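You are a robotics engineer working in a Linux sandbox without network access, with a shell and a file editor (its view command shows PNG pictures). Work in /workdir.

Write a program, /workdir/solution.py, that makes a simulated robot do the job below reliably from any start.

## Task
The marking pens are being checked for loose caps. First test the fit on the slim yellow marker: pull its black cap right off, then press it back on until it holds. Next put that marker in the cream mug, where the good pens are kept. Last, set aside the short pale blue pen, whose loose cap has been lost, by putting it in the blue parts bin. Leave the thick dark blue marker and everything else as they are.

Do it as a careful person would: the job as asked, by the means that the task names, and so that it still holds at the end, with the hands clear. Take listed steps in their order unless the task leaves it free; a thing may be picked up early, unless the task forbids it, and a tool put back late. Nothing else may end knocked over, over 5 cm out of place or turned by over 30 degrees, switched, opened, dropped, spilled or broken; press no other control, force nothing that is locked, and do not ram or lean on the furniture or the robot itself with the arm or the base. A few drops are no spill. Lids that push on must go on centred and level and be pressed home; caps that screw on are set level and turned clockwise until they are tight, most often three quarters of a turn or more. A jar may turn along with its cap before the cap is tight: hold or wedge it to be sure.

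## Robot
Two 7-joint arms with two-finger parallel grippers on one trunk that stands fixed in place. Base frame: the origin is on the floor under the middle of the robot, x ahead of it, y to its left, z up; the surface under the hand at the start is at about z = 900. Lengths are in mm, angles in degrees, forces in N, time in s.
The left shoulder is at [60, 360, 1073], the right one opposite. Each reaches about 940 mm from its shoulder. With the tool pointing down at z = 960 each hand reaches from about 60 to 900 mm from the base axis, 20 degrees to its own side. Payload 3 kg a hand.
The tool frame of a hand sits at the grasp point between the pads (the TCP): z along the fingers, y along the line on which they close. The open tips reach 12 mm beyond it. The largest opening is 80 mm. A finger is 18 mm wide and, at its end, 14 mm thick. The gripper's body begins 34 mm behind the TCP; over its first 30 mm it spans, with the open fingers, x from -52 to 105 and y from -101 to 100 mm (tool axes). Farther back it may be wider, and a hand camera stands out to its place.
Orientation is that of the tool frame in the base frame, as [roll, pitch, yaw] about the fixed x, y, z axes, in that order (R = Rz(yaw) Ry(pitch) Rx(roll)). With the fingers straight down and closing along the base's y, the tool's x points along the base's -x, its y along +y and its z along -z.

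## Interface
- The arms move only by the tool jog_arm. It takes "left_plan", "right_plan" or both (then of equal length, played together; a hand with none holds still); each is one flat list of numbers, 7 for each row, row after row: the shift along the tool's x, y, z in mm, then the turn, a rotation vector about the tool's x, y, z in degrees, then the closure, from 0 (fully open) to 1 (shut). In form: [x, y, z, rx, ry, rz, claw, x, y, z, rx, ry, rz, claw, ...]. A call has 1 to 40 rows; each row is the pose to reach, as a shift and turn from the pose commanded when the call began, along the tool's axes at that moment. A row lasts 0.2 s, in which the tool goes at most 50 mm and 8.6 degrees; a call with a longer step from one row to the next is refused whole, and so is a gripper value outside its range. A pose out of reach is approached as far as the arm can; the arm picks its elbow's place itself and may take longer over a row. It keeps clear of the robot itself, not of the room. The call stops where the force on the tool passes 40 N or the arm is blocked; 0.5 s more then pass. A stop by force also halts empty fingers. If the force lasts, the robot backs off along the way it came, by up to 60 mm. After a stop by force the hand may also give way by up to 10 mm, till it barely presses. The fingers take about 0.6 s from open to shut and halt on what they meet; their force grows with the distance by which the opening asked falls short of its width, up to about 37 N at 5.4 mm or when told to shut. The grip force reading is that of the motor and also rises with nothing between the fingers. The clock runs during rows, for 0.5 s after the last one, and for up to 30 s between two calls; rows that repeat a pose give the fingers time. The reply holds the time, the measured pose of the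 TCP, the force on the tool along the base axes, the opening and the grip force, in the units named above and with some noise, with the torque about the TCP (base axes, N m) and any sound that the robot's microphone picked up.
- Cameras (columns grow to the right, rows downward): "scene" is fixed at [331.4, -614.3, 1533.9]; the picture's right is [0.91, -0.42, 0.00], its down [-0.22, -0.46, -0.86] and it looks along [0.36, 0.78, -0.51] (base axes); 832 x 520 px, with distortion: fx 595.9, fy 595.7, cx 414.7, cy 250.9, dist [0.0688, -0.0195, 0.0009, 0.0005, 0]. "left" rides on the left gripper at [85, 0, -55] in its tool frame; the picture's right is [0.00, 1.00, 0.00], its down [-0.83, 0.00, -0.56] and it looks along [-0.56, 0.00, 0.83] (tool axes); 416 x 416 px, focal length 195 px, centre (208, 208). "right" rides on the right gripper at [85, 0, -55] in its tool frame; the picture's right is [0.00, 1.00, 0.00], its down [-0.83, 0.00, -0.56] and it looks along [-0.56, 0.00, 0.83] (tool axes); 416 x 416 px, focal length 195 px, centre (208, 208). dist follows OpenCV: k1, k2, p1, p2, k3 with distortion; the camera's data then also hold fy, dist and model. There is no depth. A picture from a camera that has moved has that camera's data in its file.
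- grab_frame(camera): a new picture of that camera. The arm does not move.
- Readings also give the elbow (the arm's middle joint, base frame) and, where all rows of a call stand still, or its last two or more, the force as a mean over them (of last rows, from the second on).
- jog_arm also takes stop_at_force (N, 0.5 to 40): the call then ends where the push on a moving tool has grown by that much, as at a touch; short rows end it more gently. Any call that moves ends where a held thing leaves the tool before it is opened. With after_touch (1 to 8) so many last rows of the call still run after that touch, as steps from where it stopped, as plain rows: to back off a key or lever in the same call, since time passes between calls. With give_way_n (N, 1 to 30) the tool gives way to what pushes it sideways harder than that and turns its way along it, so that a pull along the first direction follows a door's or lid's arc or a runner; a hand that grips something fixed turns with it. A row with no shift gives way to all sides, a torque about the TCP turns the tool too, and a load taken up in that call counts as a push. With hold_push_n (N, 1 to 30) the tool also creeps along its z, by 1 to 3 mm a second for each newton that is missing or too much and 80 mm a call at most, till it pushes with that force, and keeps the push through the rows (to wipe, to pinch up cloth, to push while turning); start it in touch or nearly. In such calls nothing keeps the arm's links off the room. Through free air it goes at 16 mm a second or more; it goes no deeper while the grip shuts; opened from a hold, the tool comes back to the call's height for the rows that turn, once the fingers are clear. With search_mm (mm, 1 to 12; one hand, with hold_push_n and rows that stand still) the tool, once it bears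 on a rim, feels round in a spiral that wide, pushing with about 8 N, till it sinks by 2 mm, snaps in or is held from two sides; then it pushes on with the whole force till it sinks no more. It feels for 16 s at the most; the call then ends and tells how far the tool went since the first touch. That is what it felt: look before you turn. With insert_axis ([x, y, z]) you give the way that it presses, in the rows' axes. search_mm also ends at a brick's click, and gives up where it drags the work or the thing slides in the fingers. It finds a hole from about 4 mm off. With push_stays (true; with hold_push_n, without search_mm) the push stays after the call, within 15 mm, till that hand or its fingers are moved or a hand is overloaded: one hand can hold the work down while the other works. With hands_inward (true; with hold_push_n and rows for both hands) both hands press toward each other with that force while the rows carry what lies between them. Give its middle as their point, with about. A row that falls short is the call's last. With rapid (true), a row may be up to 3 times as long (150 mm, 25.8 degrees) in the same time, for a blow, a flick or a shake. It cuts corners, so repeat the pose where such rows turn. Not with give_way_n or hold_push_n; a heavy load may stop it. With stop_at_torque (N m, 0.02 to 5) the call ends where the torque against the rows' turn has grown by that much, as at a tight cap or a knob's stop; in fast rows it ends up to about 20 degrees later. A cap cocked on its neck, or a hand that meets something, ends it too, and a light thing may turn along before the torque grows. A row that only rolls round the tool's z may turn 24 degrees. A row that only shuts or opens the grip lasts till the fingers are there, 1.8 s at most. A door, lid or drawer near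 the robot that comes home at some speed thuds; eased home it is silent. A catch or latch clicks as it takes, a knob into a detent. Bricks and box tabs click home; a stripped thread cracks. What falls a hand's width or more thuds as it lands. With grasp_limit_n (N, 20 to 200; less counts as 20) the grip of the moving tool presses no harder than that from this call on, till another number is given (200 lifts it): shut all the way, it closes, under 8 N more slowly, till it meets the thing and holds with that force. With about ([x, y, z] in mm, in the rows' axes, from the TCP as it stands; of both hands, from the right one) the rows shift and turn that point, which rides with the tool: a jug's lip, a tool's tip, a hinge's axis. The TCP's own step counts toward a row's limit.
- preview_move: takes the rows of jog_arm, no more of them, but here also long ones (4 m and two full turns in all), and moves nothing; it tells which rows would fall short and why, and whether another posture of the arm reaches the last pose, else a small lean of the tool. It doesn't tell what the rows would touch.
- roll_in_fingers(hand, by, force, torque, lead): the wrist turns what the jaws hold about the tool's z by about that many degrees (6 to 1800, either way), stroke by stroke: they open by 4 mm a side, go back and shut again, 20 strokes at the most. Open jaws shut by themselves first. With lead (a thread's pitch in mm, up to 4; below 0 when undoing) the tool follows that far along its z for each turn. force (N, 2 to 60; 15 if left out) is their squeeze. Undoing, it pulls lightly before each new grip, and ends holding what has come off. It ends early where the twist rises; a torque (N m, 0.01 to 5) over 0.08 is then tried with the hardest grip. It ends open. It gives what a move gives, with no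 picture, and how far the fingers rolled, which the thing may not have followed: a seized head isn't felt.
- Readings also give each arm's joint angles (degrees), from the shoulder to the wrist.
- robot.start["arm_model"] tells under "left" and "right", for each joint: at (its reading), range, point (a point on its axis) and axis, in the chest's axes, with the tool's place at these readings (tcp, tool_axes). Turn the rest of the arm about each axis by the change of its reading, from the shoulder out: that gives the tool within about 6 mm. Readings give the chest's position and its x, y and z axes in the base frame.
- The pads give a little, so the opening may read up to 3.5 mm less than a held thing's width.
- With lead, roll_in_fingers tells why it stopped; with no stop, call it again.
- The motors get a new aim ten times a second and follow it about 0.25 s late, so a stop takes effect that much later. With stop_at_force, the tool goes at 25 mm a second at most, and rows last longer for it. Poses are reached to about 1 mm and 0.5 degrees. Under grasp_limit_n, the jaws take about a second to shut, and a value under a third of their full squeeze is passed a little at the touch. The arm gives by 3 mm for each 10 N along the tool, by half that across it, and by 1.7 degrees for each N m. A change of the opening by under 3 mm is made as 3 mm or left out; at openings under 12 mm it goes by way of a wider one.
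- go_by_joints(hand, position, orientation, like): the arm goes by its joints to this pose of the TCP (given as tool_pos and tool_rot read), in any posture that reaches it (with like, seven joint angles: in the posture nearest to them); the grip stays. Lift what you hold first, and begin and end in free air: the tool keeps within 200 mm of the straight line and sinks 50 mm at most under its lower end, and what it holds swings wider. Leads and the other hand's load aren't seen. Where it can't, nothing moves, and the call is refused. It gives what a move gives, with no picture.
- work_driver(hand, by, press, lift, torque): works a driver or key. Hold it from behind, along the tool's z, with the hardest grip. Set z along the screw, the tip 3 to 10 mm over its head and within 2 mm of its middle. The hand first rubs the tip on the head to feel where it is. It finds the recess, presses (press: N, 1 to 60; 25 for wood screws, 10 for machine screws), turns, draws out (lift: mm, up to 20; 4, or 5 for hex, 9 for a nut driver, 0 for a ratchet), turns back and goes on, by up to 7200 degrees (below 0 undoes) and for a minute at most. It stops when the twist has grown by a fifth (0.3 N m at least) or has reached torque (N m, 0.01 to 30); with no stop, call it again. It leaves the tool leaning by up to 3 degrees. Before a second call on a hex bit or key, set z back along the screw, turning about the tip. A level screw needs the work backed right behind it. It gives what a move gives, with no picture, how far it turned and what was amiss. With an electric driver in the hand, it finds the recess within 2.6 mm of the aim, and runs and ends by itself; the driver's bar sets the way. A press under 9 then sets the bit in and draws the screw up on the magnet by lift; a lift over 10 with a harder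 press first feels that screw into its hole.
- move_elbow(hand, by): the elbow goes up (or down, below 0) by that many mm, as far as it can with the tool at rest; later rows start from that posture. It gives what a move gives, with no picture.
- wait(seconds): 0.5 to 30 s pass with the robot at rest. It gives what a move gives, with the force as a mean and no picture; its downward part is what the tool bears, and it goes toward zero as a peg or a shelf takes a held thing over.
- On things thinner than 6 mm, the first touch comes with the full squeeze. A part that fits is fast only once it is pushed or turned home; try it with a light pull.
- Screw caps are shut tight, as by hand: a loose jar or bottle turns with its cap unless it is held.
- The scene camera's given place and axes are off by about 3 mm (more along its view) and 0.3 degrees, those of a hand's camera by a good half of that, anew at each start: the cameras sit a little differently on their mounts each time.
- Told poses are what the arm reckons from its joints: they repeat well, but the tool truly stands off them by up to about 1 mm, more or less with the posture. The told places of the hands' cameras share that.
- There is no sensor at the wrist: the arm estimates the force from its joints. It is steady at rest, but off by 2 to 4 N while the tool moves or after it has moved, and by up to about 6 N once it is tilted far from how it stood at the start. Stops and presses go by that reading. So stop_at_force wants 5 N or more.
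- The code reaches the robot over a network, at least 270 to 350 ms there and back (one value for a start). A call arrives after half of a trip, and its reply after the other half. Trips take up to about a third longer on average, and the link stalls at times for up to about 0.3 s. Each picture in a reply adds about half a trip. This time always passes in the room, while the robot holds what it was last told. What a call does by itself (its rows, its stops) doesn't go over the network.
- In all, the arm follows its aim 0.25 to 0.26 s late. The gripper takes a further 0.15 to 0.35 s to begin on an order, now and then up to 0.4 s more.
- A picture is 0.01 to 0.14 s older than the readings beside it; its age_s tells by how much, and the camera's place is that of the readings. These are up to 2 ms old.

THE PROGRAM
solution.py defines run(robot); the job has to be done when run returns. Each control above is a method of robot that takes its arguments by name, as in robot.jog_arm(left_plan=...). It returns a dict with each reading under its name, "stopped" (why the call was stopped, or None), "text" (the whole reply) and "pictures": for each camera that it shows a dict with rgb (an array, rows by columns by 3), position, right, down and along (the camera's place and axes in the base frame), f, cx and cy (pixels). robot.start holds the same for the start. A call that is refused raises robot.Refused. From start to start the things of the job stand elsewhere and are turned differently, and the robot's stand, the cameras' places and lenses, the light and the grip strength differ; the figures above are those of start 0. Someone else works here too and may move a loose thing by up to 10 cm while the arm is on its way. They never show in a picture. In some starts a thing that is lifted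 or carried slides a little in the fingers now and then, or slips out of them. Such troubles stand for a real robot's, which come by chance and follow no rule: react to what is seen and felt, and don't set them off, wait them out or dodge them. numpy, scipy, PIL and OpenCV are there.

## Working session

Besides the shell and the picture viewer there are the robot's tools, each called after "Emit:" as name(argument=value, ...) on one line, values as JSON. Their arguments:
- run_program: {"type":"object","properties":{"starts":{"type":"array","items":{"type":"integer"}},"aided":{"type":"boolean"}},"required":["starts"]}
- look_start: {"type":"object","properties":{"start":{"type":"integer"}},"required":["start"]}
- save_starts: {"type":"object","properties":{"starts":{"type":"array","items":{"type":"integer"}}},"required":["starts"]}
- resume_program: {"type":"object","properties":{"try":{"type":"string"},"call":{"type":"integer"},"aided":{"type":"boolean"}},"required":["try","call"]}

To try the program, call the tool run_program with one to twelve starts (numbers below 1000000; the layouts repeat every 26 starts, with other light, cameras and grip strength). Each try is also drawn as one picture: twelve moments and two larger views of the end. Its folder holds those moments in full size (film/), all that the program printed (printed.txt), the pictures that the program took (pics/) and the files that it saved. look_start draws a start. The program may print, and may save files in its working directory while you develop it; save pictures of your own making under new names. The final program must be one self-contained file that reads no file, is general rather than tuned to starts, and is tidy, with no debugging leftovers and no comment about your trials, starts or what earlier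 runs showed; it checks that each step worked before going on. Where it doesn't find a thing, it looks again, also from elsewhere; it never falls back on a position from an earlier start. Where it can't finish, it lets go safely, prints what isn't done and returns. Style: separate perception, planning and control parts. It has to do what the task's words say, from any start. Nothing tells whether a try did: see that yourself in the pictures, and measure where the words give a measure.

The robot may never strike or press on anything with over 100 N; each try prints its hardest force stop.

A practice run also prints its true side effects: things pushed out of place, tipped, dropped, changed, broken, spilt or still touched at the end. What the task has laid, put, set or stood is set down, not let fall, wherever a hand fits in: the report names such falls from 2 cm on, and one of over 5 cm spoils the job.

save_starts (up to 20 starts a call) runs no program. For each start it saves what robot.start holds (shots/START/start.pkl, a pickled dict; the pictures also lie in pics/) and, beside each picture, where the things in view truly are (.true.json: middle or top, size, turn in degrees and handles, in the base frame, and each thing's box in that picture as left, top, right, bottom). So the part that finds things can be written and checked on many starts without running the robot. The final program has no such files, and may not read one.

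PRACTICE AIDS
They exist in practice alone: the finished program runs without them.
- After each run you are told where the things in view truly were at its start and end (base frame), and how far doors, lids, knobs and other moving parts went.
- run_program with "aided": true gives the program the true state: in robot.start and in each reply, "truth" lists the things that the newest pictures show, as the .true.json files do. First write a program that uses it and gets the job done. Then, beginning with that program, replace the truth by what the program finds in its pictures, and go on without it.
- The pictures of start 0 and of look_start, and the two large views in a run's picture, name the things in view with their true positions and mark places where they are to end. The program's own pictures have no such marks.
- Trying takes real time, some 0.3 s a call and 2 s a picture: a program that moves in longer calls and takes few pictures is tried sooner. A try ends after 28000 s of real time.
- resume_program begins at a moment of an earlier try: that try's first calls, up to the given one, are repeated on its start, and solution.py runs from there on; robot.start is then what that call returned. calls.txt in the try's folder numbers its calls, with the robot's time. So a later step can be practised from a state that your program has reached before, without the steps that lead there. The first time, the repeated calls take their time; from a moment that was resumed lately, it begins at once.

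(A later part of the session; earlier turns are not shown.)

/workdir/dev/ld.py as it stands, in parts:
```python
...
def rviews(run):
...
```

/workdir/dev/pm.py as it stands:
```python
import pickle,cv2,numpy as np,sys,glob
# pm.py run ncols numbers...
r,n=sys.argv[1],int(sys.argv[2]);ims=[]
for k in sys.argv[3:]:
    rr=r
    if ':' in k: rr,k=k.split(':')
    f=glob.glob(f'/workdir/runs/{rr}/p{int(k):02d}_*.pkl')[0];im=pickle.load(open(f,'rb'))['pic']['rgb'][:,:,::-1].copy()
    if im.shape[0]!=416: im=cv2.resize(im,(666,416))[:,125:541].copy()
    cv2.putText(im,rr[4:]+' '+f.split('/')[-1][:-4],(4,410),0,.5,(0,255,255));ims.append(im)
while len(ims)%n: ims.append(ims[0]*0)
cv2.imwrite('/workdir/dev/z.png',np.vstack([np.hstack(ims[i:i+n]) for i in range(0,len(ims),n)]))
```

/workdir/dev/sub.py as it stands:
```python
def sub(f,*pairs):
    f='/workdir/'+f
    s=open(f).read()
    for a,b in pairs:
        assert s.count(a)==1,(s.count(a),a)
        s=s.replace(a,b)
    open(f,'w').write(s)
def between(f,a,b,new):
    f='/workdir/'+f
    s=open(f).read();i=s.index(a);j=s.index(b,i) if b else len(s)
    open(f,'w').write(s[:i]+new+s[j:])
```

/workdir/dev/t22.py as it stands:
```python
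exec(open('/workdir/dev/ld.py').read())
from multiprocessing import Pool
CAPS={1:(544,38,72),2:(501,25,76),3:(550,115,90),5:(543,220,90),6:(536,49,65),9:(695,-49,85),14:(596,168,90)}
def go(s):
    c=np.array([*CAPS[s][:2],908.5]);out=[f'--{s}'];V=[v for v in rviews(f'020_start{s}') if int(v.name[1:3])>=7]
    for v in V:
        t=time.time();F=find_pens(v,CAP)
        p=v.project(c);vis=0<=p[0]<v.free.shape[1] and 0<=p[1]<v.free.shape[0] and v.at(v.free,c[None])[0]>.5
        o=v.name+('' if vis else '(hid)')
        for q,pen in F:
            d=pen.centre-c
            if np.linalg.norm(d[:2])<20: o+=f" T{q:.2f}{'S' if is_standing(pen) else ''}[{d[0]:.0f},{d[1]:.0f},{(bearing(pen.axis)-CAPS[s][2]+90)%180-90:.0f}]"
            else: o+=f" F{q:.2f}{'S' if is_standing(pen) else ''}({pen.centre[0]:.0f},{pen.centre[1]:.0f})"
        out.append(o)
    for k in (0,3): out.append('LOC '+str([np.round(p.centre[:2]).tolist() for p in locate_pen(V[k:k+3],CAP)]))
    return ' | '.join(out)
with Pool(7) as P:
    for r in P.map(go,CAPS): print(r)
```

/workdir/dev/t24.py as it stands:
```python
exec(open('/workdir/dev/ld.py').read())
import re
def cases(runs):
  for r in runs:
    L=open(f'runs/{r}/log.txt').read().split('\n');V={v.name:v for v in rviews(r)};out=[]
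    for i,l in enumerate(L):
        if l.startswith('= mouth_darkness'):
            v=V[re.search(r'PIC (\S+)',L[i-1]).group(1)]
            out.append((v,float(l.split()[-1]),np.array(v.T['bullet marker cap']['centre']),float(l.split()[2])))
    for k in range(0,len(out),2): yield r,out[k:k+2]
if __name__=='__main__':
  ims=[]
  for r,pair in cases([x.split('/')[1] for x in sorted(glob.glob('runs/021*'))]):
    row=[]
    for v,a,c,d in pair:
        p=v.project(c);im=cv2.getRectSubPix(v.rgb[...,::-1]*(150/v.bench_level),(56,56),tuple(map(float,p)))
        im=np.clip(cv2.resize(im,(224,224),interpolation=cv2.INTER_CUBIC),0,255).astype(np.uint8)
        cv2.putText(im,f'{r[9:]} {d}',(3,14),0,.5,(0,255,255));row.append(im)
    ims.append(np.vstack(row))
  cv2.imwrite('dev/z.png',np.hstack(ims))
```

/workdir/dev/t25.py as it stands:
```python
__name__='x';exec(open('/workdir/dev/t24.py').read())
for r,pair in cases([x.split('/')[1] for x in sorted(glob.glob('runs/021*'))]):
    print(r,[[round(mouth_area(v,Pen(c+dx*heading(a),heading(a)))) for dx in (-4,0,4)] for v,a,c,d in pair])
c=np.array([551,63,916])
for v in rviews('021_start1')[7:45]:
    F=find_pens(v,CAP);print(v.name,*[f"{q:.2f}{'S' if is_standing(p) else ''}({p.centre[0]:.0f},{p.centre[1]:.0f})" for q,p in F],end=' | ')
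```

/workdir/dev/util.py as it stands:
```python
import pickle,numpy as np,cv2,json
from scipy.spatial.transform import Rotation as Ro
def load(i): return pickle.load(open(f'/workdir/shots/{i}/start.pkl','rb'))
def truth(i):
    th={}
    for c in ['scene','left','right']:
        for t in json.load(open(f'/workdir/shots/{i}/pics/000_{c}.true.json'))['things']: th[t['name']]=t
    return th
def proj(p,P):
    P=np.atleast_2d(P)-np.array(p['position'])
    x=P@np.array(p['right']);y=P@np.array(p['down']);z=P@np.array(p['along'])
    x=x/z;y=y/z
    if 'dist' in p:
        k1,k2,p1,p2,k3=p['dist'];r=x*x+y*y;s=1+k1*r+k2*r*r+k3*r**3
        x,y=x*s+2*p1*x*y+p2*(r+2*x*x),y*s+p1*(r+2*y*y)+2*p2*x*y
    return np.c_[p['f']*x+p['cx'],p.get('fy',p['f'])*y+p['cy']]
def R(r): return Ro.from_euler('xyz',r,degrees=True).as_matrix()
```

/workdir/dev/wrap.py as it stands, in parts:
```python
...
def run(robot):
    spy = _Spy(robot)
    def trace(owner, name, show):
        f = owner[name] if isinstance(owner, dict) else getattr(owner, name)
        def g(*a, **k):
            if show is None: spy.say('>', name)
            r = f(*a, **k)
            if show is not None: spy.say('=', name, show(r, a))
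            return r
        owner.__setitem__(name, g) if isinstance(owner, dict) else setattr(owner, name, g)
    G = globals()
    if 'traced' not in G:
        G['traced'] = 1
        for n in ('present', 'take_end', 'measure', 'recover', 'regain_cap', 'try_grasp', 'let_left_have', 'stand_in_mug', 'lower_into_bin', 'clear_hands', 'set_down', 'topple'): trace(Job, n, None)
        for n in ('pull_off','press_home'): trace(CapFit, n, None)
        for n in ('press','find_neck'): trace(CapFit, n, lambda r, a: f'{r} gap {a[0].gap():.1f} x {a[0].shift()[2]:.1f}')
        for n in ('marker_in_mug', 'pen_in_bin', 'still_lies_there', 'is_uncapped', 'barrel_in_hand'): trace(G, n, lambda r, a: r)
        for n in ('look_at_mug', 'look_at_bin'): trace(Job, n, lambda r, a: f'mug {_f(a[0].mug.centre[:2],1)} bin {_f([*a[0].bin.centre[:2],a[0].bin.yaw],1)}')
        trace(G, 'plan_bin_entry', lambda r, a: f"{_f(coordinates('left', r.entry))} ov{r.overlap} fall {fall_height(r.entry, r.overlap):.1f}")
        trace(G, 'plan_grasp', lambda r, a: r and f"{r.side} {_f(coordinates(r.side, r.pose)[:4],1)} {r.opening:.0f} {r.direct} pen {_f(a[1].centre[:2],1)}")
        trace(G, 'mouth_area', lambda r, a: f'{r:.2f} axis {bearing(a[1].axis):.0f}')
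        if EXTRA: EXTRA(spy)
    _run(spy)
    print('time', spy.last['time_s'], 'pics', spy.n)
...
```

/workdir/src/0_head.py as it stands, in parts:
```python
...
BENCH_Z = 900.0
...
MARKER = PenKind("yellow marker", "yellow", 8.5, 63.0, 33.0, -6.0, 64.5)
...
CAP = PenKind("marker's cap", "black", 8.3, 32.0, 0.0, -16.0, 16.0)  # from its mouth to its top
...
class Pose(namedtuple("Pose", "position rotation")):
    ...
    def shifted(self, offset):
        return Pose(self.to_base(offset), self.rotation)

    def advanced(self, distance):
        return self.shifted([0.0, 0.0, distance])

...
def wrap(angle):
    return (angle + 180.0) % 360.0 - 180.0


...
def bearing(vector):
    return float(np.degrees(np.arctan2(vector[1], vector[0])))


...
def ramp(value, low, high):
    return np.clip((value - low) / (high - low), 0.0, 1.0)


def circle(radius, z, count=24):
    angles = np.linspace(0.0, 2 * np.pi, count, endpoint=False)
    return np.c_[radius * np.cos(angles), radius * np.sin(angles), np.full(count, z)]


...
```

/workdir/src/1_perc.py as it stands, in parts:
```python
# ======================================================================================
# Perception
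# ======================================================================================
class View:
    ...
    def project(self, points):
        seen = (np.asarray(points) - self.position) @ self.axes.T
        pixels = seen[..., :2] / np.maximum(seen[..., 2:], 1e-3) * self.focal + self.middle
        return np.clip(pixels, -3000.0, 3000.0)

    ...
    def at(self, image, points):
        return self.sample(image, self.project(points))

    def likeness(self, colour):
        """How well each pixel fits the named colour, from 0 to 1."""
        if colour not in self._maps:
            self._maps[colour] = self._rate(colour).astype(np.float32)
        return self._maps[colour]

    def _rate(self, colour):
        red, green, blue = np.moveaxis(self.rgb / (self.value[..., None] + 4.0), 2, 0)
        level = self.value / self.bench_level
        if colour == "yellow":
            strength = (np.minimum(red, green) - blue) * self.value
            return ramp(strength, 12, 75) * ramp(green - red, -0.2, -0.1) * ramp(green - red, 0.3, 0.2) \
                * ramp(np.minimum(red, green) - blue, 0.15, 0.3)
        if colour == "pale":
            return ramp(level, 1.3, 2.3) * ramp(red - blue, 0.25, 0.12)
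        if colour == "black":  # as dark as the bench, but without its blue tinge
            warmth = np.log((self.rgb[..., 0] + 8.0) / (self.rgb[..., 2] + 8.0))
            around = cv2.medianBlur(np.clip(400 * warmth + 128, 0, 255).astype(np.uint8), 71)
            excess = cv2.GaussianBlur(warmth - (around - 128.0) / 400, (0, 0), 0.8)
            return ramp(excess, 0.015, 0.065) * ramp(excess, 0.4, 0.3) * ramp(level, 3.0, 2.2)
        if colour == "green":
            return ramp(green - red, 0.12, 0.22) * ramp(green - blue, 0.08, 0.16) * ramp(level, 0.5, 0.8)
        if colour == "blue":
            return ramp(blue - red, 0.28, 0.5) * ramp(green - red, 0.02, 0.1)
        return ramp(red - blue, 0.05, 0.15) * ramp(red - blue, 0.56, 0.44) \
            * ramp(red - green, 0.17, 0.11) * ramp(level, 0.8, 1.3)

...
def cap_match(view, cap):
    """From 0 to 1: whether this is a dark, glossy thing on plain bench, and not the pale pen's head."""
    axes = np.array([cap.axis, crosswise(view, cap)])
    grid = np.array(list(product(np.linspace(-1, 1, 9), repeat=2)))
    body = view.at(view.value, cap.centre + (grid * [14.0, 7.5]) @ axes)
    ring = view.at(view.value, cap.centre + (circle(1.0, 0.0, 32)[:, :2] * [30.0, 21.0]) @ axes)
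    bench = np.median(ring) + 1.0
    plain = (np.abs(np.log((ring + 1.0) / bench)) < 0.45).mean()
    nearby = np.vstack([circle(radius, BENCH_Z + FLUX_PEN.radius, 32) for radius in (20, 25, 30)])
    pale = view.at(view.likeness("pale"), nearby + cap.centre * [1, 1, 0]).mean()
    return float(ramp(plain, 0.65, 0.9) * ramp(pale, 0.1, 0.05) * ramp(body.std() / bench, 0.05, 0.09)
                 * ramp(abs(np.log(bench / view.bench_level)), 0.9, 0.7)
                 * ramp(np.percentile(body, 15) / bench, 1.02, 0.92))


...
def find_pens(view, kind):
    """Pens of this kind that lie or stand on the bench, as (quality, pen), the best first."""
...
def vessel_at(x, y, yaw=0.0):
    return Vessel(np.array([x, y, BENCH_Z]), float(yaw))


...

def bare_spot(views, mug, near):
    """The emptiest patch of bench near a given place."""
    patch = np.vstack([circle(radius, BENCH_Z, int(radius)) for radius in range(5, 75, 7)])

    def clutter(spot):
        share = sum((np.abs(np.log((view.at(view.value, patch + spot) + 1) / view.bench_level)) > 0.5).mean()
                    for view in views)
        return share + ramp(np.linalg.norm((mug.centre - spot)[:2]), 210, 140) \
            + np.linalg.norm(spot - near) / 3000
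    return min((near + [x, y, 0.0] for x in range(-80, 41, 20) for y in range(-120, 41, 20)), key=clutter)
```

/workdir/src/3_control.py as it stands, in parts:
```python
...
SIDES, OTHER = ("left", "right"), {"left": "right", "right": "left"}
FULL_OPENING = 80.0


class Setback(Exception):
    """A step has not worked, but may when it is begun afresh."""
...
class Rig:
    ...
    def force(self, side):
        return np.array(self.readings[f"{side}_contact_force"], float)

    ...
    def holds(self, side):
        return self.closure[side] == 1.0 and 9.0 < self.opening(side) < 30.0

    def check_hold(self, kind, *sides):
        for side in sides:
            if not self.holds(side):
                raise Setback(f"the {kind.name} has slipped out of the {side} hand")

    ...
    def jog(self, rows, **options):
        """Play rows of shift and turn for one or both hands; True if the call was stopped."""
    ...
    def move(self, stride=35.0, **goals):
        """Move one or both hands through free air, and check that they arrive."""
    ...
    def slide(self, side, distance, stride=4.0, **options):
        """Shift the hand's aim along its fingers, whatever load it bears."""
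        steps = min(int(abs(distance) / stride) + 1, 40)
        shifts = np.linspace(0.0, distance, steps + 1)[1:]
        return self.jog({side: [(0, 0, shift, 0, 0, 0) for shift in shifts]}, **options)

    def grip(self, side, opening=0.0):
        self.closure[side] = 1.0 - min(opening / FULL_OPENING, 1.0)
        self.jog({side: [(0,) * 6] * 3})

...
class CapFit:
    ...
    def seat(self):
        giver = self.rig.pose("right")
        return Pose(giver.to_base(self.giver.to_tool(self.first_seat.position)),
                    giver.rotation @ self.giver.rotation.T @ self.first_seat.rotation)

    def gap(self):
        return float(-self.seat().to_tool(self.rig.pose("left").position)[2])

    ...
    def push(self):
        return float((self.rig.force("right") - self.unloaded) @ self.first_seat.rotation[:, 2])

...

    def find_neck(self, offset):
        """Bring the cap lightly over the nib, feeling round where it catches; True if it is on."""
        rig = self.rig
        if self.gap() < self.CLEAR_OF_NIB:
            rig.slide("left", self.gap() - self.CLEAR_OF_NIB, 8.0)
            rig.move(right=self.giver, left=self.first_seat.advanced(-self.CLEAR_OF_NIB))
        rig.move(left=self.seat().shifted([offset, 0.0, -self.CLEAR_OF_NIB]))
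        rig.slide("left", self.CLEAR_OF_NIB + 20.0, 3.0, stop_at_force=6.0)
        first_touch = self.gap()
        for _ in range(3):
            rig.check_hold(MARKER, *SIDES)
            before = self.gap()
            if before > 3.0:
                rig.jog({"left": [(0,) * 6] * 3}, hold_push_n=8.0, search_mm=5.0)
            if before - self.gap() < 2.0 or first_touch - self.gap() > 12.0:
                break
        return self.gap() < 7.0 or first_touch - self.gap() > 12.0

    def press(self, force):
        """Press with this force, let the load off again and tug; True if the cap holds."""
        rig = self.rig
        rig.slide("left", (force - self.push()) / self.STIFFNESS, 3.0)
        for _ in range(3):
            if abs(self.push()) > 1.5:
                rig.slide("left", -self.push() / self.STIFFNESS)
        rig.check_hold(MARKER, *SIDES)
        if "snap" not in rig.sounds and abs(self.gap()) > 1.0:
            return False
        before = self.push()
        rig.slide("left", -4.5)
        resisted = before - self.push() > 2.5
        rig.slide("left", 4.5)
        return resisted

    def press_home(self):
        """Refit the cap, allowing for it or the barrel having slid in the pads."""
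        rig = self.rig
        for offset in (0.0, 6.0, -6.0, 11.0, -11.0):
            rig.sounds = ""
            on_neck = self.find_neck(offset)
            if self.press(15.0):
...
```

```bash
cd /workdir && cat > dev/lg.sh <<'EOF'
#!/bin/bash
# lg.sh run [from-pattern] [to-pattern] : traces only
grep -E "^(>|=)|thud|snap|reach|REFUS" runs/$1/log.txt | sed -E 's/ F\[[^]]*\]//g; s/\.[0-9]+([],])/\1/g; s/^= plan_grasp/pg/; s/= still_lies_there/slt/; s/^[>=] //' | cut -c1-150 | awk -v a="${2:-.}" -v b="${3:-ZZZ}" '$0~a{on=1} on&&$0~b{exit} on{print}' | paste -sd'|'
EOF
chmod +x dev/lg.sh; dev/lg.sh 022_start7 pull_off; echo; dev/lg.sh 022_start13 pull_off stand_in; echo; grep -n -A22 "axis" runs/022_start7/log.txt | sed -E 's/ F\[[^]]*\]//g' | cut -c1-170 | sed -n '4,75p'
```

```text
pull_off|23 t52 l[599,91,1123] w16.3 R[599,5,1043] w39.7  heard: thud|25 t56 L[599,91,1123] w40.3 r[599,5,1043] w0.0  heard: thud|recover|clear_hands|regain_cap|measure|pg right [596,57,913,90] 35 True pen [596,63]|pg right [600,57,913,90] 35 True pen [600,63]|is_uncapped True|present|measure|pg left [641,243,913,41] 35 False pen [641,243]|mouth_area 157.61 axis -128|mouth_area 34.16 axis 52|pg left [650,255,913,52] 35 False pen [640,243]|try_grasp|slt True|set_down|measure|pg right [637,-52,913,120] 35 True pen [629,-38]|mouth_area 48.38 axis -65|mouth_area 80.26 axis 115|pg right [649,-45,913,114] 35 True pen [642,-30]|try_grasp|slt True|take_end|recover|clear_hands|set_down|regain_cap|measure|pg right [600,57,913,90] 35 True pen [600,63]|pg right [600,58,913,89] 35 True pen [600,64]|is_uncapped True|present|measure|pg left [625,-89,913,54] 35 False pen [615,-102]|clear_hands

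pull_off|23 t52 l[602,89,1122] w16.6 R[600,3,1043] w40.0  heard: thud|recover|clear_hands|barrel_in_hand False|regain_cap|present|measure|pg right [598,50,913,90] 35 True pen [598,56]|pg right [599,56,913,89] 35 True pen [599,62]|try_grasp|slt True|press_home|find_neck False gap 18.8 x -0.9|press False gap 4.5 x -2.0|find_neck True gap 2.8 x 10.2|press False gap 2.6 x 10.3|63 t147 L[603,48,1070] w25.6 r[600,-2,1039] w18.0  heard: thud|recover|clear_hands|set_down|regain_cap|measure|pg right [522,-21,913,30] 35 True pen [527,-18]|topple|pg right [516,63,913,37] 35 True pen [521,66]|pg right [515,71,913,36] 35 True pen [520,75]|is_uncapped True|present|measure|pg right [590,11,913,74] 35 True pen [595,26]|mouth_area 65.36 axis -107|mouth_area 139.34 axis 73|pg right [589,13,913,72] 35 True pen [594,28]|try_grasp|slt True|take_end|let_left_have|present|measure|pg right [515,71,913,36] 35 True pen [520,75]|pg right [516,63,913,37] 35 True pen [521,66]|pg right [515,71,913,37] 35 True pen [520,74]|try_grasp|slt True|press_home|find_neck True gap 3.1 x 0.1|press False gap 2.1 x 0.1|169 t360 L[602,47,1080] w15.8 r[601,-3,1036] w18.0  heard: snap|press True gap 1.9 x -0.2|take_end|let_left_have

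77:= mouth_area 34.16 axis 52
78-= plan_grasp left [650.2,255.8,913,52.1] 35 False pen [640.4,243.1]
79-> try_grasp
80-53 t102 L[601.3,109.4,1035.5] w34.9 r[440.4,-210,1319.7] w0.0  
81-54 t106 L[649.8,255.9,1034.9] w34.9 r[440.4,-210.1,1319.7] w0.0  
82-55 t110 L[650.7,255.7,955.1] w34.9 r[440.3,-210.1,1319.7] w0.0  
83-56 PIC p17_left 
84-= still_lies_there True
85-57 t113 L[650.9,255.1,926.4] w34.9 r[440.6,-210,1319.7] w0.0 STOP 
86-58 t114 L[649.2,256.1,913.2] w34.9 r[440.4,-210,1319.7] w0.0  
87-59 t116 L[649.3,256.1,913.4] w15.7 r[440.4,-210,1319.7] w0.0  
88-60 t118 L[649.4,256.5,1034.5] w15.7 r[440.6,-210,1319.7] w0.0  
89-61 PIC p18_scene  cap@l[17.7,0.7,3.5]t90
90-62 PIC p19_right  cap@l[17.7,0.7,3.5]t90
91-> set_down
92-63 t120 L[649.7,257.1,1060.2] w15.7 r[440.6,-210,1319.7] w0.0  
93-64 t125 L[637.6,-52.8,1124.8] w15.7 r[440.3,-209.9,1319.7] w0.0  
94-65 t134 L[638.4,-51.8,913.5] w15.7 r[440.3,-210,1319.8] w0.0  
95-66 t136 L[638.7,-51.6,913.8] w44.8 r[440.4,-210,1319.7] w0.0  
96-67 t138 L[639.2,-51.7,1059.7] w44.8 r[440.6,-210.2,1319.6] w0.0  
97-> measure
98-= plan_grasp right [637.9,-52.7,913,120] 35 True pen [629.9,-38.8]
99-68 t139 L[639.1,-51.4,1124.6] w44.8 r[440.6,-210,1319.6] w0.0  
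--
106:= mouth_area 48.38 axis -65
107-74 t156 l[479.8,300,1259.7] w44.8 R[742.7,-127.5,1035.2] w0.0  
108-75 PIC p22_right 
109:= mouth_area 80.26 axis 115
110-= plan_grasp right [649,-45.2,913,114.6] 35 True pen [642.3,-30.6]
111-> try_grasp
112-76 t158 l[479.8,300,1259.7] w44.8 R[742.7,-127.1,1034.8] w34.9  
113-77 t162 l[479.7,300,1259.7] w44.8 R[649,-45.3,1035.7] w34.9  
114-78 t167 l[479.7,300,1259.7] w44.8 R[649.1,-44.9,954.9] w34.9  
115-79 PIC p23_right 
116-= still_lies_there True
117-80 t170 l[479.8,299.9,1259.7] w44.8 R[649.2,-45.1,912.5] w34.9  
118-81 t172 l[479.8,300,1259.7] w44.8 R[649.2,-45.1,912.8] w15.7  
119-82 t174 l[480,299.9,1259.6] w44.8 R[649.4,-45.8,1034.6] w15.7  
120-83 t178 L[597.8,119.3,1151.7] w44.8 R[597.5,7.4,1045.7] w15.4  
121-> take_end
122-84 t180 L[597.7,119.3,1151.4] w0.0 r[597.4,7.5,1045.8] w15.4  
123-85 t181 L[596.7,57.5,1089.5] w0.0 r[597.6,7.3,1045.7] w15.4  
124-86 t184 L[597.7,28.7,1060.5] w0.0 r[597.7,7.6,1045.5] w15.4  
125-> recover
126-> clear_hands
127-87 t185 L[597.4,71.3,1102.7] w0.0 r[597.9,7.4,1045.4] w15.4  
128-88 t186 L[597.6,71,1125] w0.0 r[597.9,7.4,1045.3] w15.4  
129-go_by_joints left [2,-24,5,115,2,88,6]
130-89 t190 l[480.4,300,1260.2] w0.0 r[597.8,7.6,1045.5] w15.4  
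131-90 t191 l[480.7,300,1260.1] w0.0 R[597.6,-34.5,1087.2] w15.4  
```

View /workdir/runs/022_start7/film.png

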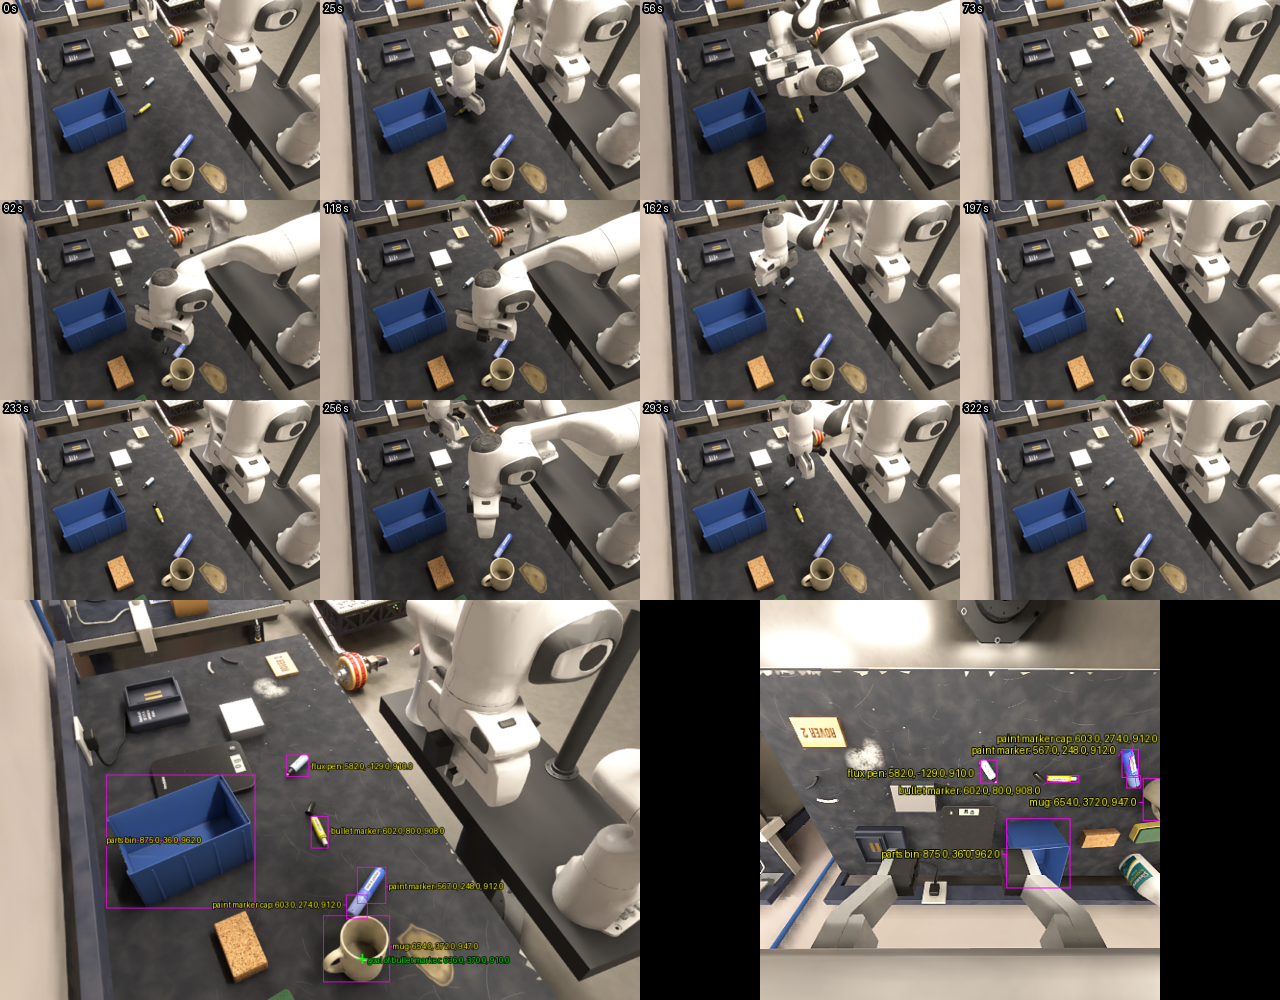

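```bash
cd /workdir && python3 - <<'EOF'
exec(open('/workdir/dev/ld.py').read())
for v in rviews('022_start7')[19:27]: print(v.name, v.T['bullet marker cap']['centre'],v.T['bullet marker cap']['yaw'], [(round(q,2),p.centre[:2].round(),round(bearing(p.axis))) for q,p in find_pens(v,CAP)])
EOF
grep -E "@" runs/022_start7/log.txt | tail -3 | cut -c1-150; sed -n '/> regain_cap/,/> recover/p' runs/022_start13/log.txt | head -62 | cut -c1-190 | grep -v "^go_by"; python3 dev/pm.py 022_start7 4 20 21 22 23
```

```text
p20_right [642.0, -30.0, 908.0] 28.0 [(np.float64(0.8), array([642., -31.]), -65)]
p21_right [642.0, -30.0, 908.0] 28.0 [(np.float64(0.56), array([643., -34.]), 115)]
p22_right [642.0, -30.0, 908.0] 28.0 [(np.float64(0.82), array([641., -29.]), -62), (np.float64(0.4), array([ 897., -262.]), 41)]
p23_right [642.0, -30.0, 908.0] 28.0 [(np.float64(0.72), array([642., -32.]), -60)]
p24_scene [435.0, -209.0, 1310.0] -100.0 []
p25_left [435.0, -209.0, 1310.0] -100.0 []
p26_right [435.0, -209.0, 1310.0] -100.0 []
p27_scene [692.0, 33.0, 908.0] -134.0 []
93 PIC p24_scene  cap@r[4.5,0.8,10.4]t92
94 PIC p25_left  cap@r[4.5,0.8,10.4]t92
95 PIC p26_right  cap@r[4.5,0.8,10.4]t92
> regain_cap
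> present
> measure
36 t70 L[480.2,300.3,1260.9] F[-1,0,0] w16.6 R[440.5,-209,1319.8] F[-1,1,0] w0.0  
37 PIC p10_scene  cap@l[-0.8,-0.3,1.9]t0
38 PIC p11_left  cap@l[-0.8,-0.3,1.9]t0
39 PIC p12_right  cap@l[-0.8,-0.3,1.9]t0
= plan_grasp right [598.1,50.5,913,90.1] 35 True pen [598.1,56.5]
40 t77 l[480.6,299.8,1260.8] F[0,2,-1] w16.6 R[597.5,76.2,1045.8] F[-1,1,-1] w0.0  
41 PIC p13_right  cap@l[-1.4,0.2,1.8]t0
= plan_grasp right [599.1,56.4,913,89] 35 True pen [599.2,62.4]
> try_grasp
42 t80 l[480.5,299.8,1260.8] F[0,1,-1] w16.6 R[597.6,76,1045.9] F[-1,1,-0] w34.9  
43 t80 l[480.5,300.2,1260.8] F[0,2,-1] w16.6 R[599.3,57.1,1035.3] F[-1,0,0] w34.9  
44 t85 l[480.5,299.8,1260.8] F[0,1,-0] w16.6 R[599.1,55.3,955.1] F[-2,0,1] w34.9  
45 PIC p14_right  cap@l[-1.5,0.2,1.8]t0
= still_lies_there True
46 t88 l[480.5,299.8,1260.8] F[-0,2,-0] w16.6 R[599.2,56.3,913.1] F[-1,0,2] w34.9  
47 t90 l[480.5,299.8,1260.8] F[-0,2,-0] w16.6 R[599.1,56.4,913.3] F[-1,0,2] w18.0  
48 t92 l[480.8,300.1,1260.5] F[-1,2,-2] w16.6 R[598.9,56.3,1034.3] F[-1,-1,1] w18.0  
49 t96 L[599.2,144.2,1177.6] F[0,3,-1] w16.6 R[598.5,5.2,1045.9] F[-1,-2,-1] w18.0  
> press_home
50 t97 L[597.2,76.5,1112.5] F[-0,2,1] w16.6 r[598.5,5.3,1045.6] F[-0,-2,-0] w18.0  
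51 t100 L[597.4,58.7,1094.5] F[-1,1,-0] w16.6 r[599.2,2.8,1043.1] F[-0,-2,-2] w18.0 STOP 
52 t118 L[602.7,54.7,1091.8] F[-3,7,4] w16.6 r[601.1,-0.5,1042] F[0,-8,-5] w18.0  the left tool went since the first touch: [4.4, -2.5, -0.5]
= find_neck False gap 18.8 x -0.9
53 t119 L[601.6,45.9,1083.9] F[-3,4,1] w16.6 r[600.3,2.1,1043.6] F[1,-4,-2] w18.0  
54 t120 L[601.6,47.2,1084.7] F[-3,2,-2] w16.6 r[600.1,2.8,1044.3] F[2,-2,-1] w18.0  
= press False gap 4.5 x -2.0
55 t122 L[602.3,73.7,1111.6] F[-1,2,-0] w16.6 r[598.9,3.4,1043.3] F[-2,-2,-2] w18.0  
56 t123 L[598.1,77.4,1111.6] F[-0,2,-0] w16.6 R[599.3,4.7,1046.6] F[-1,-2,-1] w18.0  
57 t124 L[599.3,81.6,1108.4] F[-0,2,1] w16.6 r[599.1,4.5,1046.5] F[-1,-2,-1] w18.0  
58 t127 L[599.3,67.7,1095.6] F[-1,3,0] w16.6 r[599.5,2.5,1044.2] F[-1,-1,-2] w18.0 STOP 
59 t130 L[599.6,61.4,1086.4] F[0,4,0] w16.6 r[600.1,-0.5,1042] F[-1,-2,-1] w18.0 STOP the left tool went since the first touch: [-0.4, -5.4, -7.2]
60 t142 L[603.5,48.8,1070.1] F[0,3,-0] w16.6 r[600.8,-3,1039.5] F[-2,-3,-2] w18.0 STOP the left tool went since the first touch: [3.9, -11.1, -15.0]
= find_neck True gap 2.8 x 10.2
61 t143 L[605.8,44.2,1065] F[-1,13,9] w16.6 r[602.2,-7.5,1035.5] F[-0,-12,-11] w18.0  
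62 t145 L[603.3,48.7,1070] F[1,3,0] w16.6 r[600.7,-3,1039.7] F[-1,-2,-3] w18.0  
= press False gap 2.6 x 10.3
63 t147 L[603.4,48.8,1070] F[1,2,-1] w25.6 r[600.9,-2.9,1039.7] F[-0,-1,-2] w18.0  heard: thud
64 t148 L[603.4,48.8,1070] F[0,2,-1] w0.0 r[600.9,-2.9,1039.7] F[-0,-1,-2] w18.0  
65 t150 L[605.1,41,1062.2] F[-2,12,9] w0.0 r[602.2,-7.4,1035.8] F[1,-11,-10] w18.0  
66 t152 L[603.4,45.4,1066.5] F[-2,2,1] w0.0 r[600.7,-2.8,1039.7] F[-0,-2,-2] w18.0  
> recover
> regain_cap
> measure
86 t189 L[479.9,299.9,1259.9] F[0,1,0] w0.0 R[439.9,-210,1320] F[-2,0,-0] w45.0  
87 PIC p21_scene 
88 PIC p22_left 
89 PIC p23_right 
= plan_grasp right [522.1,-21.9,913,30.7] 35 True pen [527.3,-18.8]
90 t195 l[479.9,300.4,1260.4] F[0,1,-1] w0.0 R[543.6,-6.9,1046.6] F[-2,-1,1] w45.0  
91 PIC p24_right 
92 t197 l[480.3,300.5,1260.1] F[1,1,-1] w0.0 R[505.8,-24.9,1044.2] F[-0,-0,0] w45.0  
93 PIC p25_right 
> topple
94 t199 l[480.1,300.5,1260.2] F[0,1,-0] w0.0 R[505.9,-24.9,1044.3] F[-0,0,1] w0.0  
95 t201 l[479.9,300.3,1260.3] F[1,2,0] w0.0 R[467.7,-34.3,1035.2] F[-1,2,1] w0.0  
96 t205 l[480.1,300.5,1260.2] F[1,2,0] w0.0 R[468.1,-34.6,963.8] F[-2,0,1] w0.0  
97 t208 l[480.1,300.5,1260.2] F[1,2,0] w0.0 R[518.2,-17,964.8] F[-1,0,-0] w0.0  
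98 t209 l[480.2,300.5,1260.1] F[0,2,0] w0.0 R[517.8,-16.8,1034.7] F[-1,1,-1] w0.0  
99 t210 l[480.3,300.5,1260.1] F[1,2,0] w0.0 R[517.8,-16.8,1124.9] F[-2,2,0] w0.0  
```

View /workdir/dev/z.png

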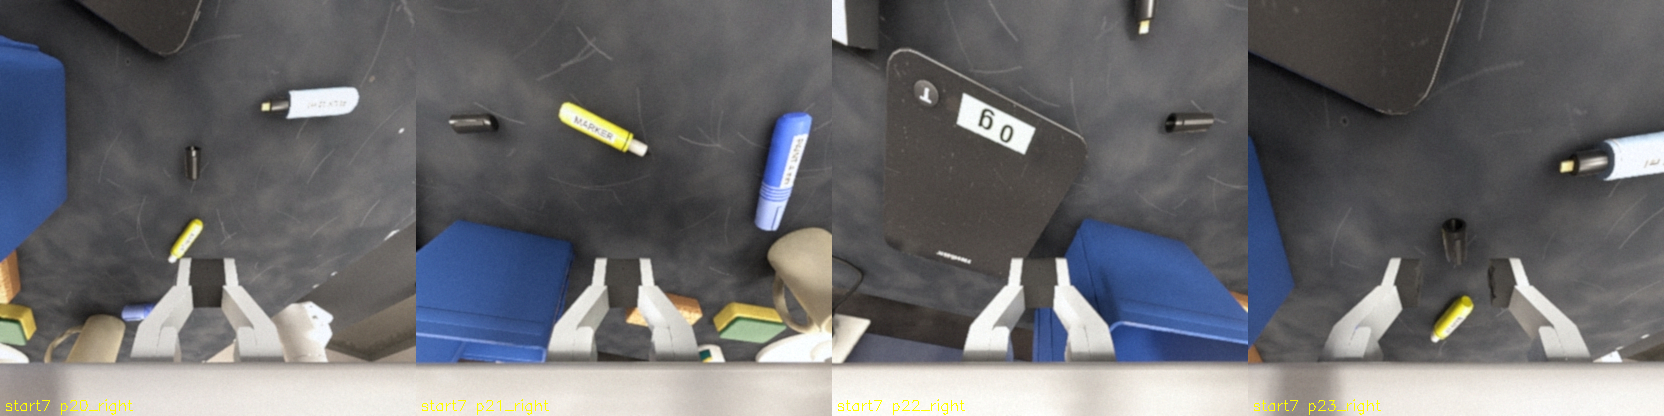

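```bash
cd /workdir && python3 - <<'EOF'
import sys; sys.path.insert(0,'dev')
from sub import sub, between
between('src/3_control.py','    def find_neck(self, offset):','# ======================================================================================\n# The job','''    def find_neck(self, offset):
        """Bring the cap lightly over the nib, feeling round where it catches."""
        rig = self.rig
        if self.gap() < self.CLEAR_OF_NIB:
            rig.slide("left", self.gap() - self.CLEAR_OF_NIB, 8.0)
            rig.move(right=self.giver, left=self.first_seat.advanced(-self.CLEAR_OF_NIB))
        rig.move(left=self.seat().shifted([offset, 0.0, -self.CLEAR_OF_NIB]))
        rig.slide("left", self.CLEAR_OF_NIB + 20.0, 3.0, stop_at_force=6.0)
        first_touch = self.gap()
        for _ in range(3):
            rig.check_hold(MARKER, *SIDES)
            before = self.gap()
            if before > 3.0:
                rig.jog({"left": [STILL] * 3}, hold_push_n=8.0, search_mm=5.0)
            if before - self.gap() < 2.0 or first_touch - self.gap() > 12.0:
                return

    def load(self, force, tolerance):
        for _ in range(3):
            if abs(force - self.push()) > tolerance and self.gap() > -20.0:
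                self.rig.slide("left", (force - self.push()) / self.STIFFNESS, 3.0)
                self.rig.check_hold(MARKER, *SIDES)

    def press(self, force):
        """Press with this force, let the load off again and tug; True if the cap holds."""
        rig = self.rig
        self.load(force, 3.0)
        self.load(0.0, 1.5)
        if "snap" not in rig.sounds and abs(self.gap()) > 1.0:
            return False
        before = self.push()
        rig.slide("left", -4.5)
        resisted = before - self.push() > 2.5
        rig.slide("left", 4.5)
        return resisted

    def is_round_neck(self):
        """Whether the cap meets the neck when it is nudged to either side."""
        rig, across, pushes = self.rig, self.first_seat.rotation[:, 0], []
        for nudge in (3.5, -7.0, 3.5):
            rig.jog({"left": [(nudge, 0, 0, 0, 0, 0)] * 2})
            pushes.append(rig.force("right") @ across)
        return min(pushes[0] - pushes[2], pushes[2] - pushes[1]) > 1.5

    def press_home(self):
        """Refit the cap, allowing for it or the barrel having slid in the pads."""
        rig = self.rig
        for offset in (0.0, 4.0, -4.0, 10.0, -10.0):
            rig.sounds = ""
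            self.find_neck(offset)
            if self.press(15.0):
                return
            if self.is_round_neck():  # but askew: let it settle and take it afresh
                rig.grip("left", 2 * MARKER.radius + 8.0)
                rig.grip("left")
                if self.press(18.0) or self.press(25.0):
                    return
        rig.slide("left", self.gap() - 60.0, 8.0)
        raise Setback("the cap did not go back on")


''')
sub('src/3_control.py',('FULL_OPENING = 80.0\n','FULL_OPENING = 80.0\nSTILL = (0.0,) * 6\n'),('[(0,) * 6] * 3','[STILL] * 3'))
s=open('src/1_perc.py').read(); s=s[:s.index('def bare_spot(')]+'''def bare_spot(views, mug, near):
    """The emptiest patch of bench near a given place."""
    patch = np.vstack([circle(radius, BENCH_Z) for radius in range(8, 90, 8)])
    marks = [view.free * np.maximum(np.abs(np.log((view.value + 1) / view.bench_level)) > 0.5,
                                    view.likeness("black") > 0.7) for view in views]

    def clutter(spot):
        marked = sum(view.at(mark, patch + spot) for view, mark in zip(views, marks))
        seen = sum(view.at(view.free, patch + spot) for view in views)
        return ((marked + 0.01) / (seen + 0.02)).mean() + np.linalg.norm(spot - near) / 8000 \\
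            + ramp(np.linalg.norm((mug.centre - spot)[:2]), 210, 140)
    return min((near + [x, y, 0.0] for x in range(-90, 41, 15) for y in range(-120, 61, 15)), key=clutter)
'''
open('src/1_perc.py','w').write(s)
sub('dev/wrap.py',("('press','find_neck')","('press','find_neck','is_round_neck')"))
EOF
cat > dev/t26.py <<'EOF'
exec(open('/workdir/dev/ld.py').read())
V=rviews('022_start7');c=np.array([597,15,908.5]);ims=[]
for v in V[33:53]:
    p=v.project(c);r=int(70*v.focal[0]/np.linalg.norm(c-v.position))+4
    if not(0<p[0]<v.free.shape[1] and 0<p[1]<v.free.shape[0]): continue
    def crop(im):
        im=cv2.getRectSubPix(im.astype(np.float32),(2*r,2*r),tuple(map(float,p)));im=cv2.resize(im,(130,130),interpolation=cv2.INTER_NEAREST)
        return np.clip(im if im.ndim==3 else np.dstack([im]*3),0,255).astype(np.uint8)
    F=[(q,p) for q,p in find_pens(v,CAP)];print(v.name,[(round(q,2),p.centre[:2].round()) for q,p in F],end='|')
    ims.append(np.vstack([crop(v.rgb[...,::-1]*2),crop(v.likeness('black')*255)]))
cv2.imwrite('dev/z.png',np.hstack(ims[:14]))
print(bare_spot(V[23:26],vessel_at(636,370),np.array([598,5,0.])))
EOF
python3 dev/t26.py
```

```text
p34_scene []|p35_left []|p36_right []|p37_scene []|p38_left []|p39_right []|p40_scene []|p41_left []|p42_right []|p43_scene []|p44_left []|p45_right [(np.float64(0.42), array([ 825., -383.])), (np.float64(0.38), array([ 957., -388.]))]|p46_scene [(np.float64(0.47), array([ 616., -102.]))]|p47_left []|p48_right []|p49_left []|p50_scene []|p51_left []|p52_right []|p53_scene []|[523. -40.   0.]
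```

View /workdir/dev/z.png

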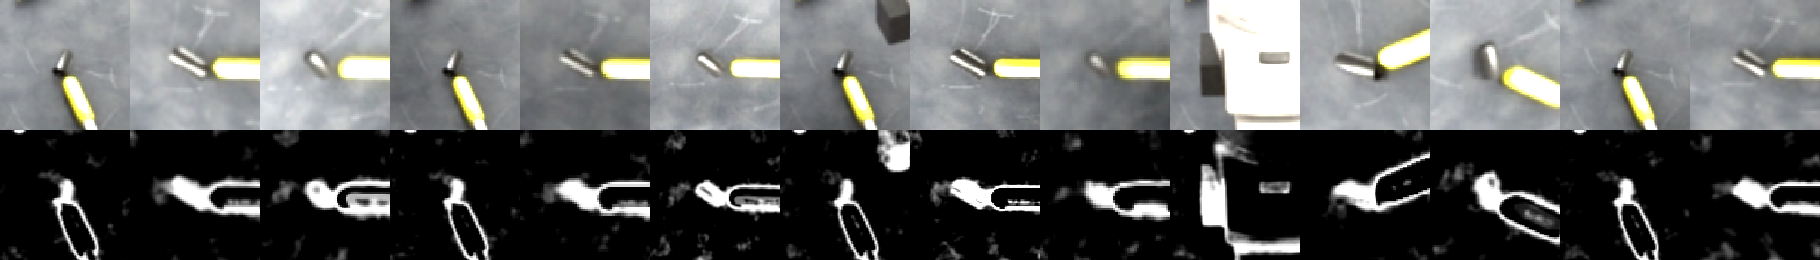

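```bash
cd /workdir && python3 - <<'EOF'
import sys; sys.path.insert(0,'dev')
from sub import sub, between
sub('src/1_perc.py',('''            return ramp(excess, 0.015, 0.065) * ramp(excess, 0.4, 0.3) * ramp(level, 3.0, 2.2)
''','''            halo = ramp(cv2.dilate(excess, np.ones((7, 7))), 0.26, 0.36)
            return ramp(excess, 0.015, 0.065) * (1.0 - halo) * ramp(level, 3.0, 2.2)
'''),('ramp(plain, 0.65, 0.9)','ramp(plain, 0.6, 0.85)'))
EOF
python3 dev/t26.py;python3 dev/t25.py | tail -1 | sed 's/ p[0-9]*_[a-z]* |//g'; echo; python3 dev/t22.py | sed -E 's/ p[0-9]*_[a-z]*(\(hid\))? \|//g; s/\[-?[0-9]+,-?[0-9]+,-?[0-9]+\]//g; s/_(right|left|scene)//g'
```

```text
p34_scene []|p35_left [(np.float64(0.7), array([594.,   8.]))]|p36_right [(np.float64(0.85), array([597.,   9.]))]|p37_scene [(np.float64(0.53), array([596.,  17.]))]|p38_left [(np.float64(0.71), array([596.,   7.]))]|p39_right [(np.float64(0.75), array([596.,  11.]))]|p40_scene []|p41_left [(np.float64(0.66), array([595.,   9.]))]|p42_right [(np.float64(0.87), array([590.,  -1.]))]|p43_scene []|p44_left [(np.float64(0.47), array([587.,   1.]))]|p45_right [(np.float64(0.75), array([597.,   8.])), (np.float64(0.42), array([ 957., -388.])), (np.float64(0.42), array([ 825., -383.]))]|p46_scene [(np.float64(0.57), array([596.,  17.]))]|p47_left [(np.float64(0.77), array([595.,   9.])), (np.float64(0.37), array([609., 113.]))]|p48_right []|p49_left [(np.float64(0.74), array([596.,  11.]))]|p50_scene [(np.float64(0.56), array([593.,  10.]))]|p51_left [(np.float64(0.72), array([595.,   8.]))]|p52_right [(np.float64(0.89), array([594.,   5.]))]|p53_scene []|[538. -40.   0.]
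p08_left | p09_right 0.70S(551,66) | p10_scene 0.62S(551,56) | p13_right 0.57(659,-104) | p15_left 0.50(807,145) 0.49(757,114) | p16_right 0.71S(552,67) | p19_left 0.46(672,-108) | p20_right 0.61S(550,65) | p21_right 0.49(659,-102) | p22_scene 0.65S(550,56) | p24_right 0.56S(556,74) | p25_left 0.43(821,-98) | p26_scene 0.48(795,-379) | p27_left 0.39(773,125) | p30_scene 0.58S(552,56) 0.56(802,-381) | p32_right 0.55S(551,65) | p33_scene 0.54S(551,55) | p35_right 0.56S(551,66) 0.35(781,-373) | p39_scene 0.43(790,-380) | p41_right 0.82S(552,68) | p42_scene 0.55(427,225) | p44_right 0.54(648,-116) | 
--1 | p07 T0.79 F0.41(800,-378) | p09 T0.49 | p10 T0.77 | p12 T0.57 F0.35(897,-369) | p13 T0.84 F0.36(763,114) | p14 T0.84 | p15 T0.81 | p16 T0.67 | p17 T0.88 | p19 T0.81S F0.51(445,215) | LOC [[541.0, 28.0]] | LOC [[541.0, 28.0]]
--2 | p07 T0.68 | p08 T0.89 | p09 T0.82 | p10 T0.67 | p11 T0.89 | p12 T0.86 | p13 T0.86 | p15 T0.78 | p16 T0.68 | p17 T0.84 | p18 T0.41 | p19 T0.73 | p20 T0.55 | LOC [[502.0, 21.0]] | LOC [[501.0, 21.0]]
--3 | p08 T0.82 | p09 T0.84 | p10 T0.68 | p11 T0.76 | p12 T0.86 F0.42(782,-430) | p13 T0.79 | p14 T0.77 | p19 T0.84 | LOC [[553.0, 120.0]] | LOC [[553.0, 121.0]]
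--5 | p08 T0.72 | p09 T0.78 | p10 T0.68 | p11 T0.67 | LOC [[544.0, 224.0]] | LOC [[539.0, 228.0]]
--6 | p07 T0.82 | p09 T0.75 | p10 T0.82 F0.35(866,-30) | p12 T0.93 | p13 T0.85 F0.42(666,-105) | p15 T0.80 | LOC [[535.0, 44.0]] | LOC [[537.0, 51.0], [866.0, -30.0]]
--9 | p07 T0.74S | p09 T0.86 | p10 T0.74 F0.39(857,-407) | p12 T0.88 F0.47(949,-433) | p13 T0.68 | p14 T0.59 | p15 T0.42 | p17 T0.73 | p19 T0.75 | LOC [[694.0, -48.0]] | LOC [[694.0, -49.0]]
--14 | p07 T0.72 | p08 T0.69 | p12 F0.41(762,-472) | p13 T0.80 | p14 T0.76 | p15 T0.78 | p16 T0.74 | p19 T0.75 F0.39(699,-110) | LOC [[599.0, 172.0]] | LOC []
```

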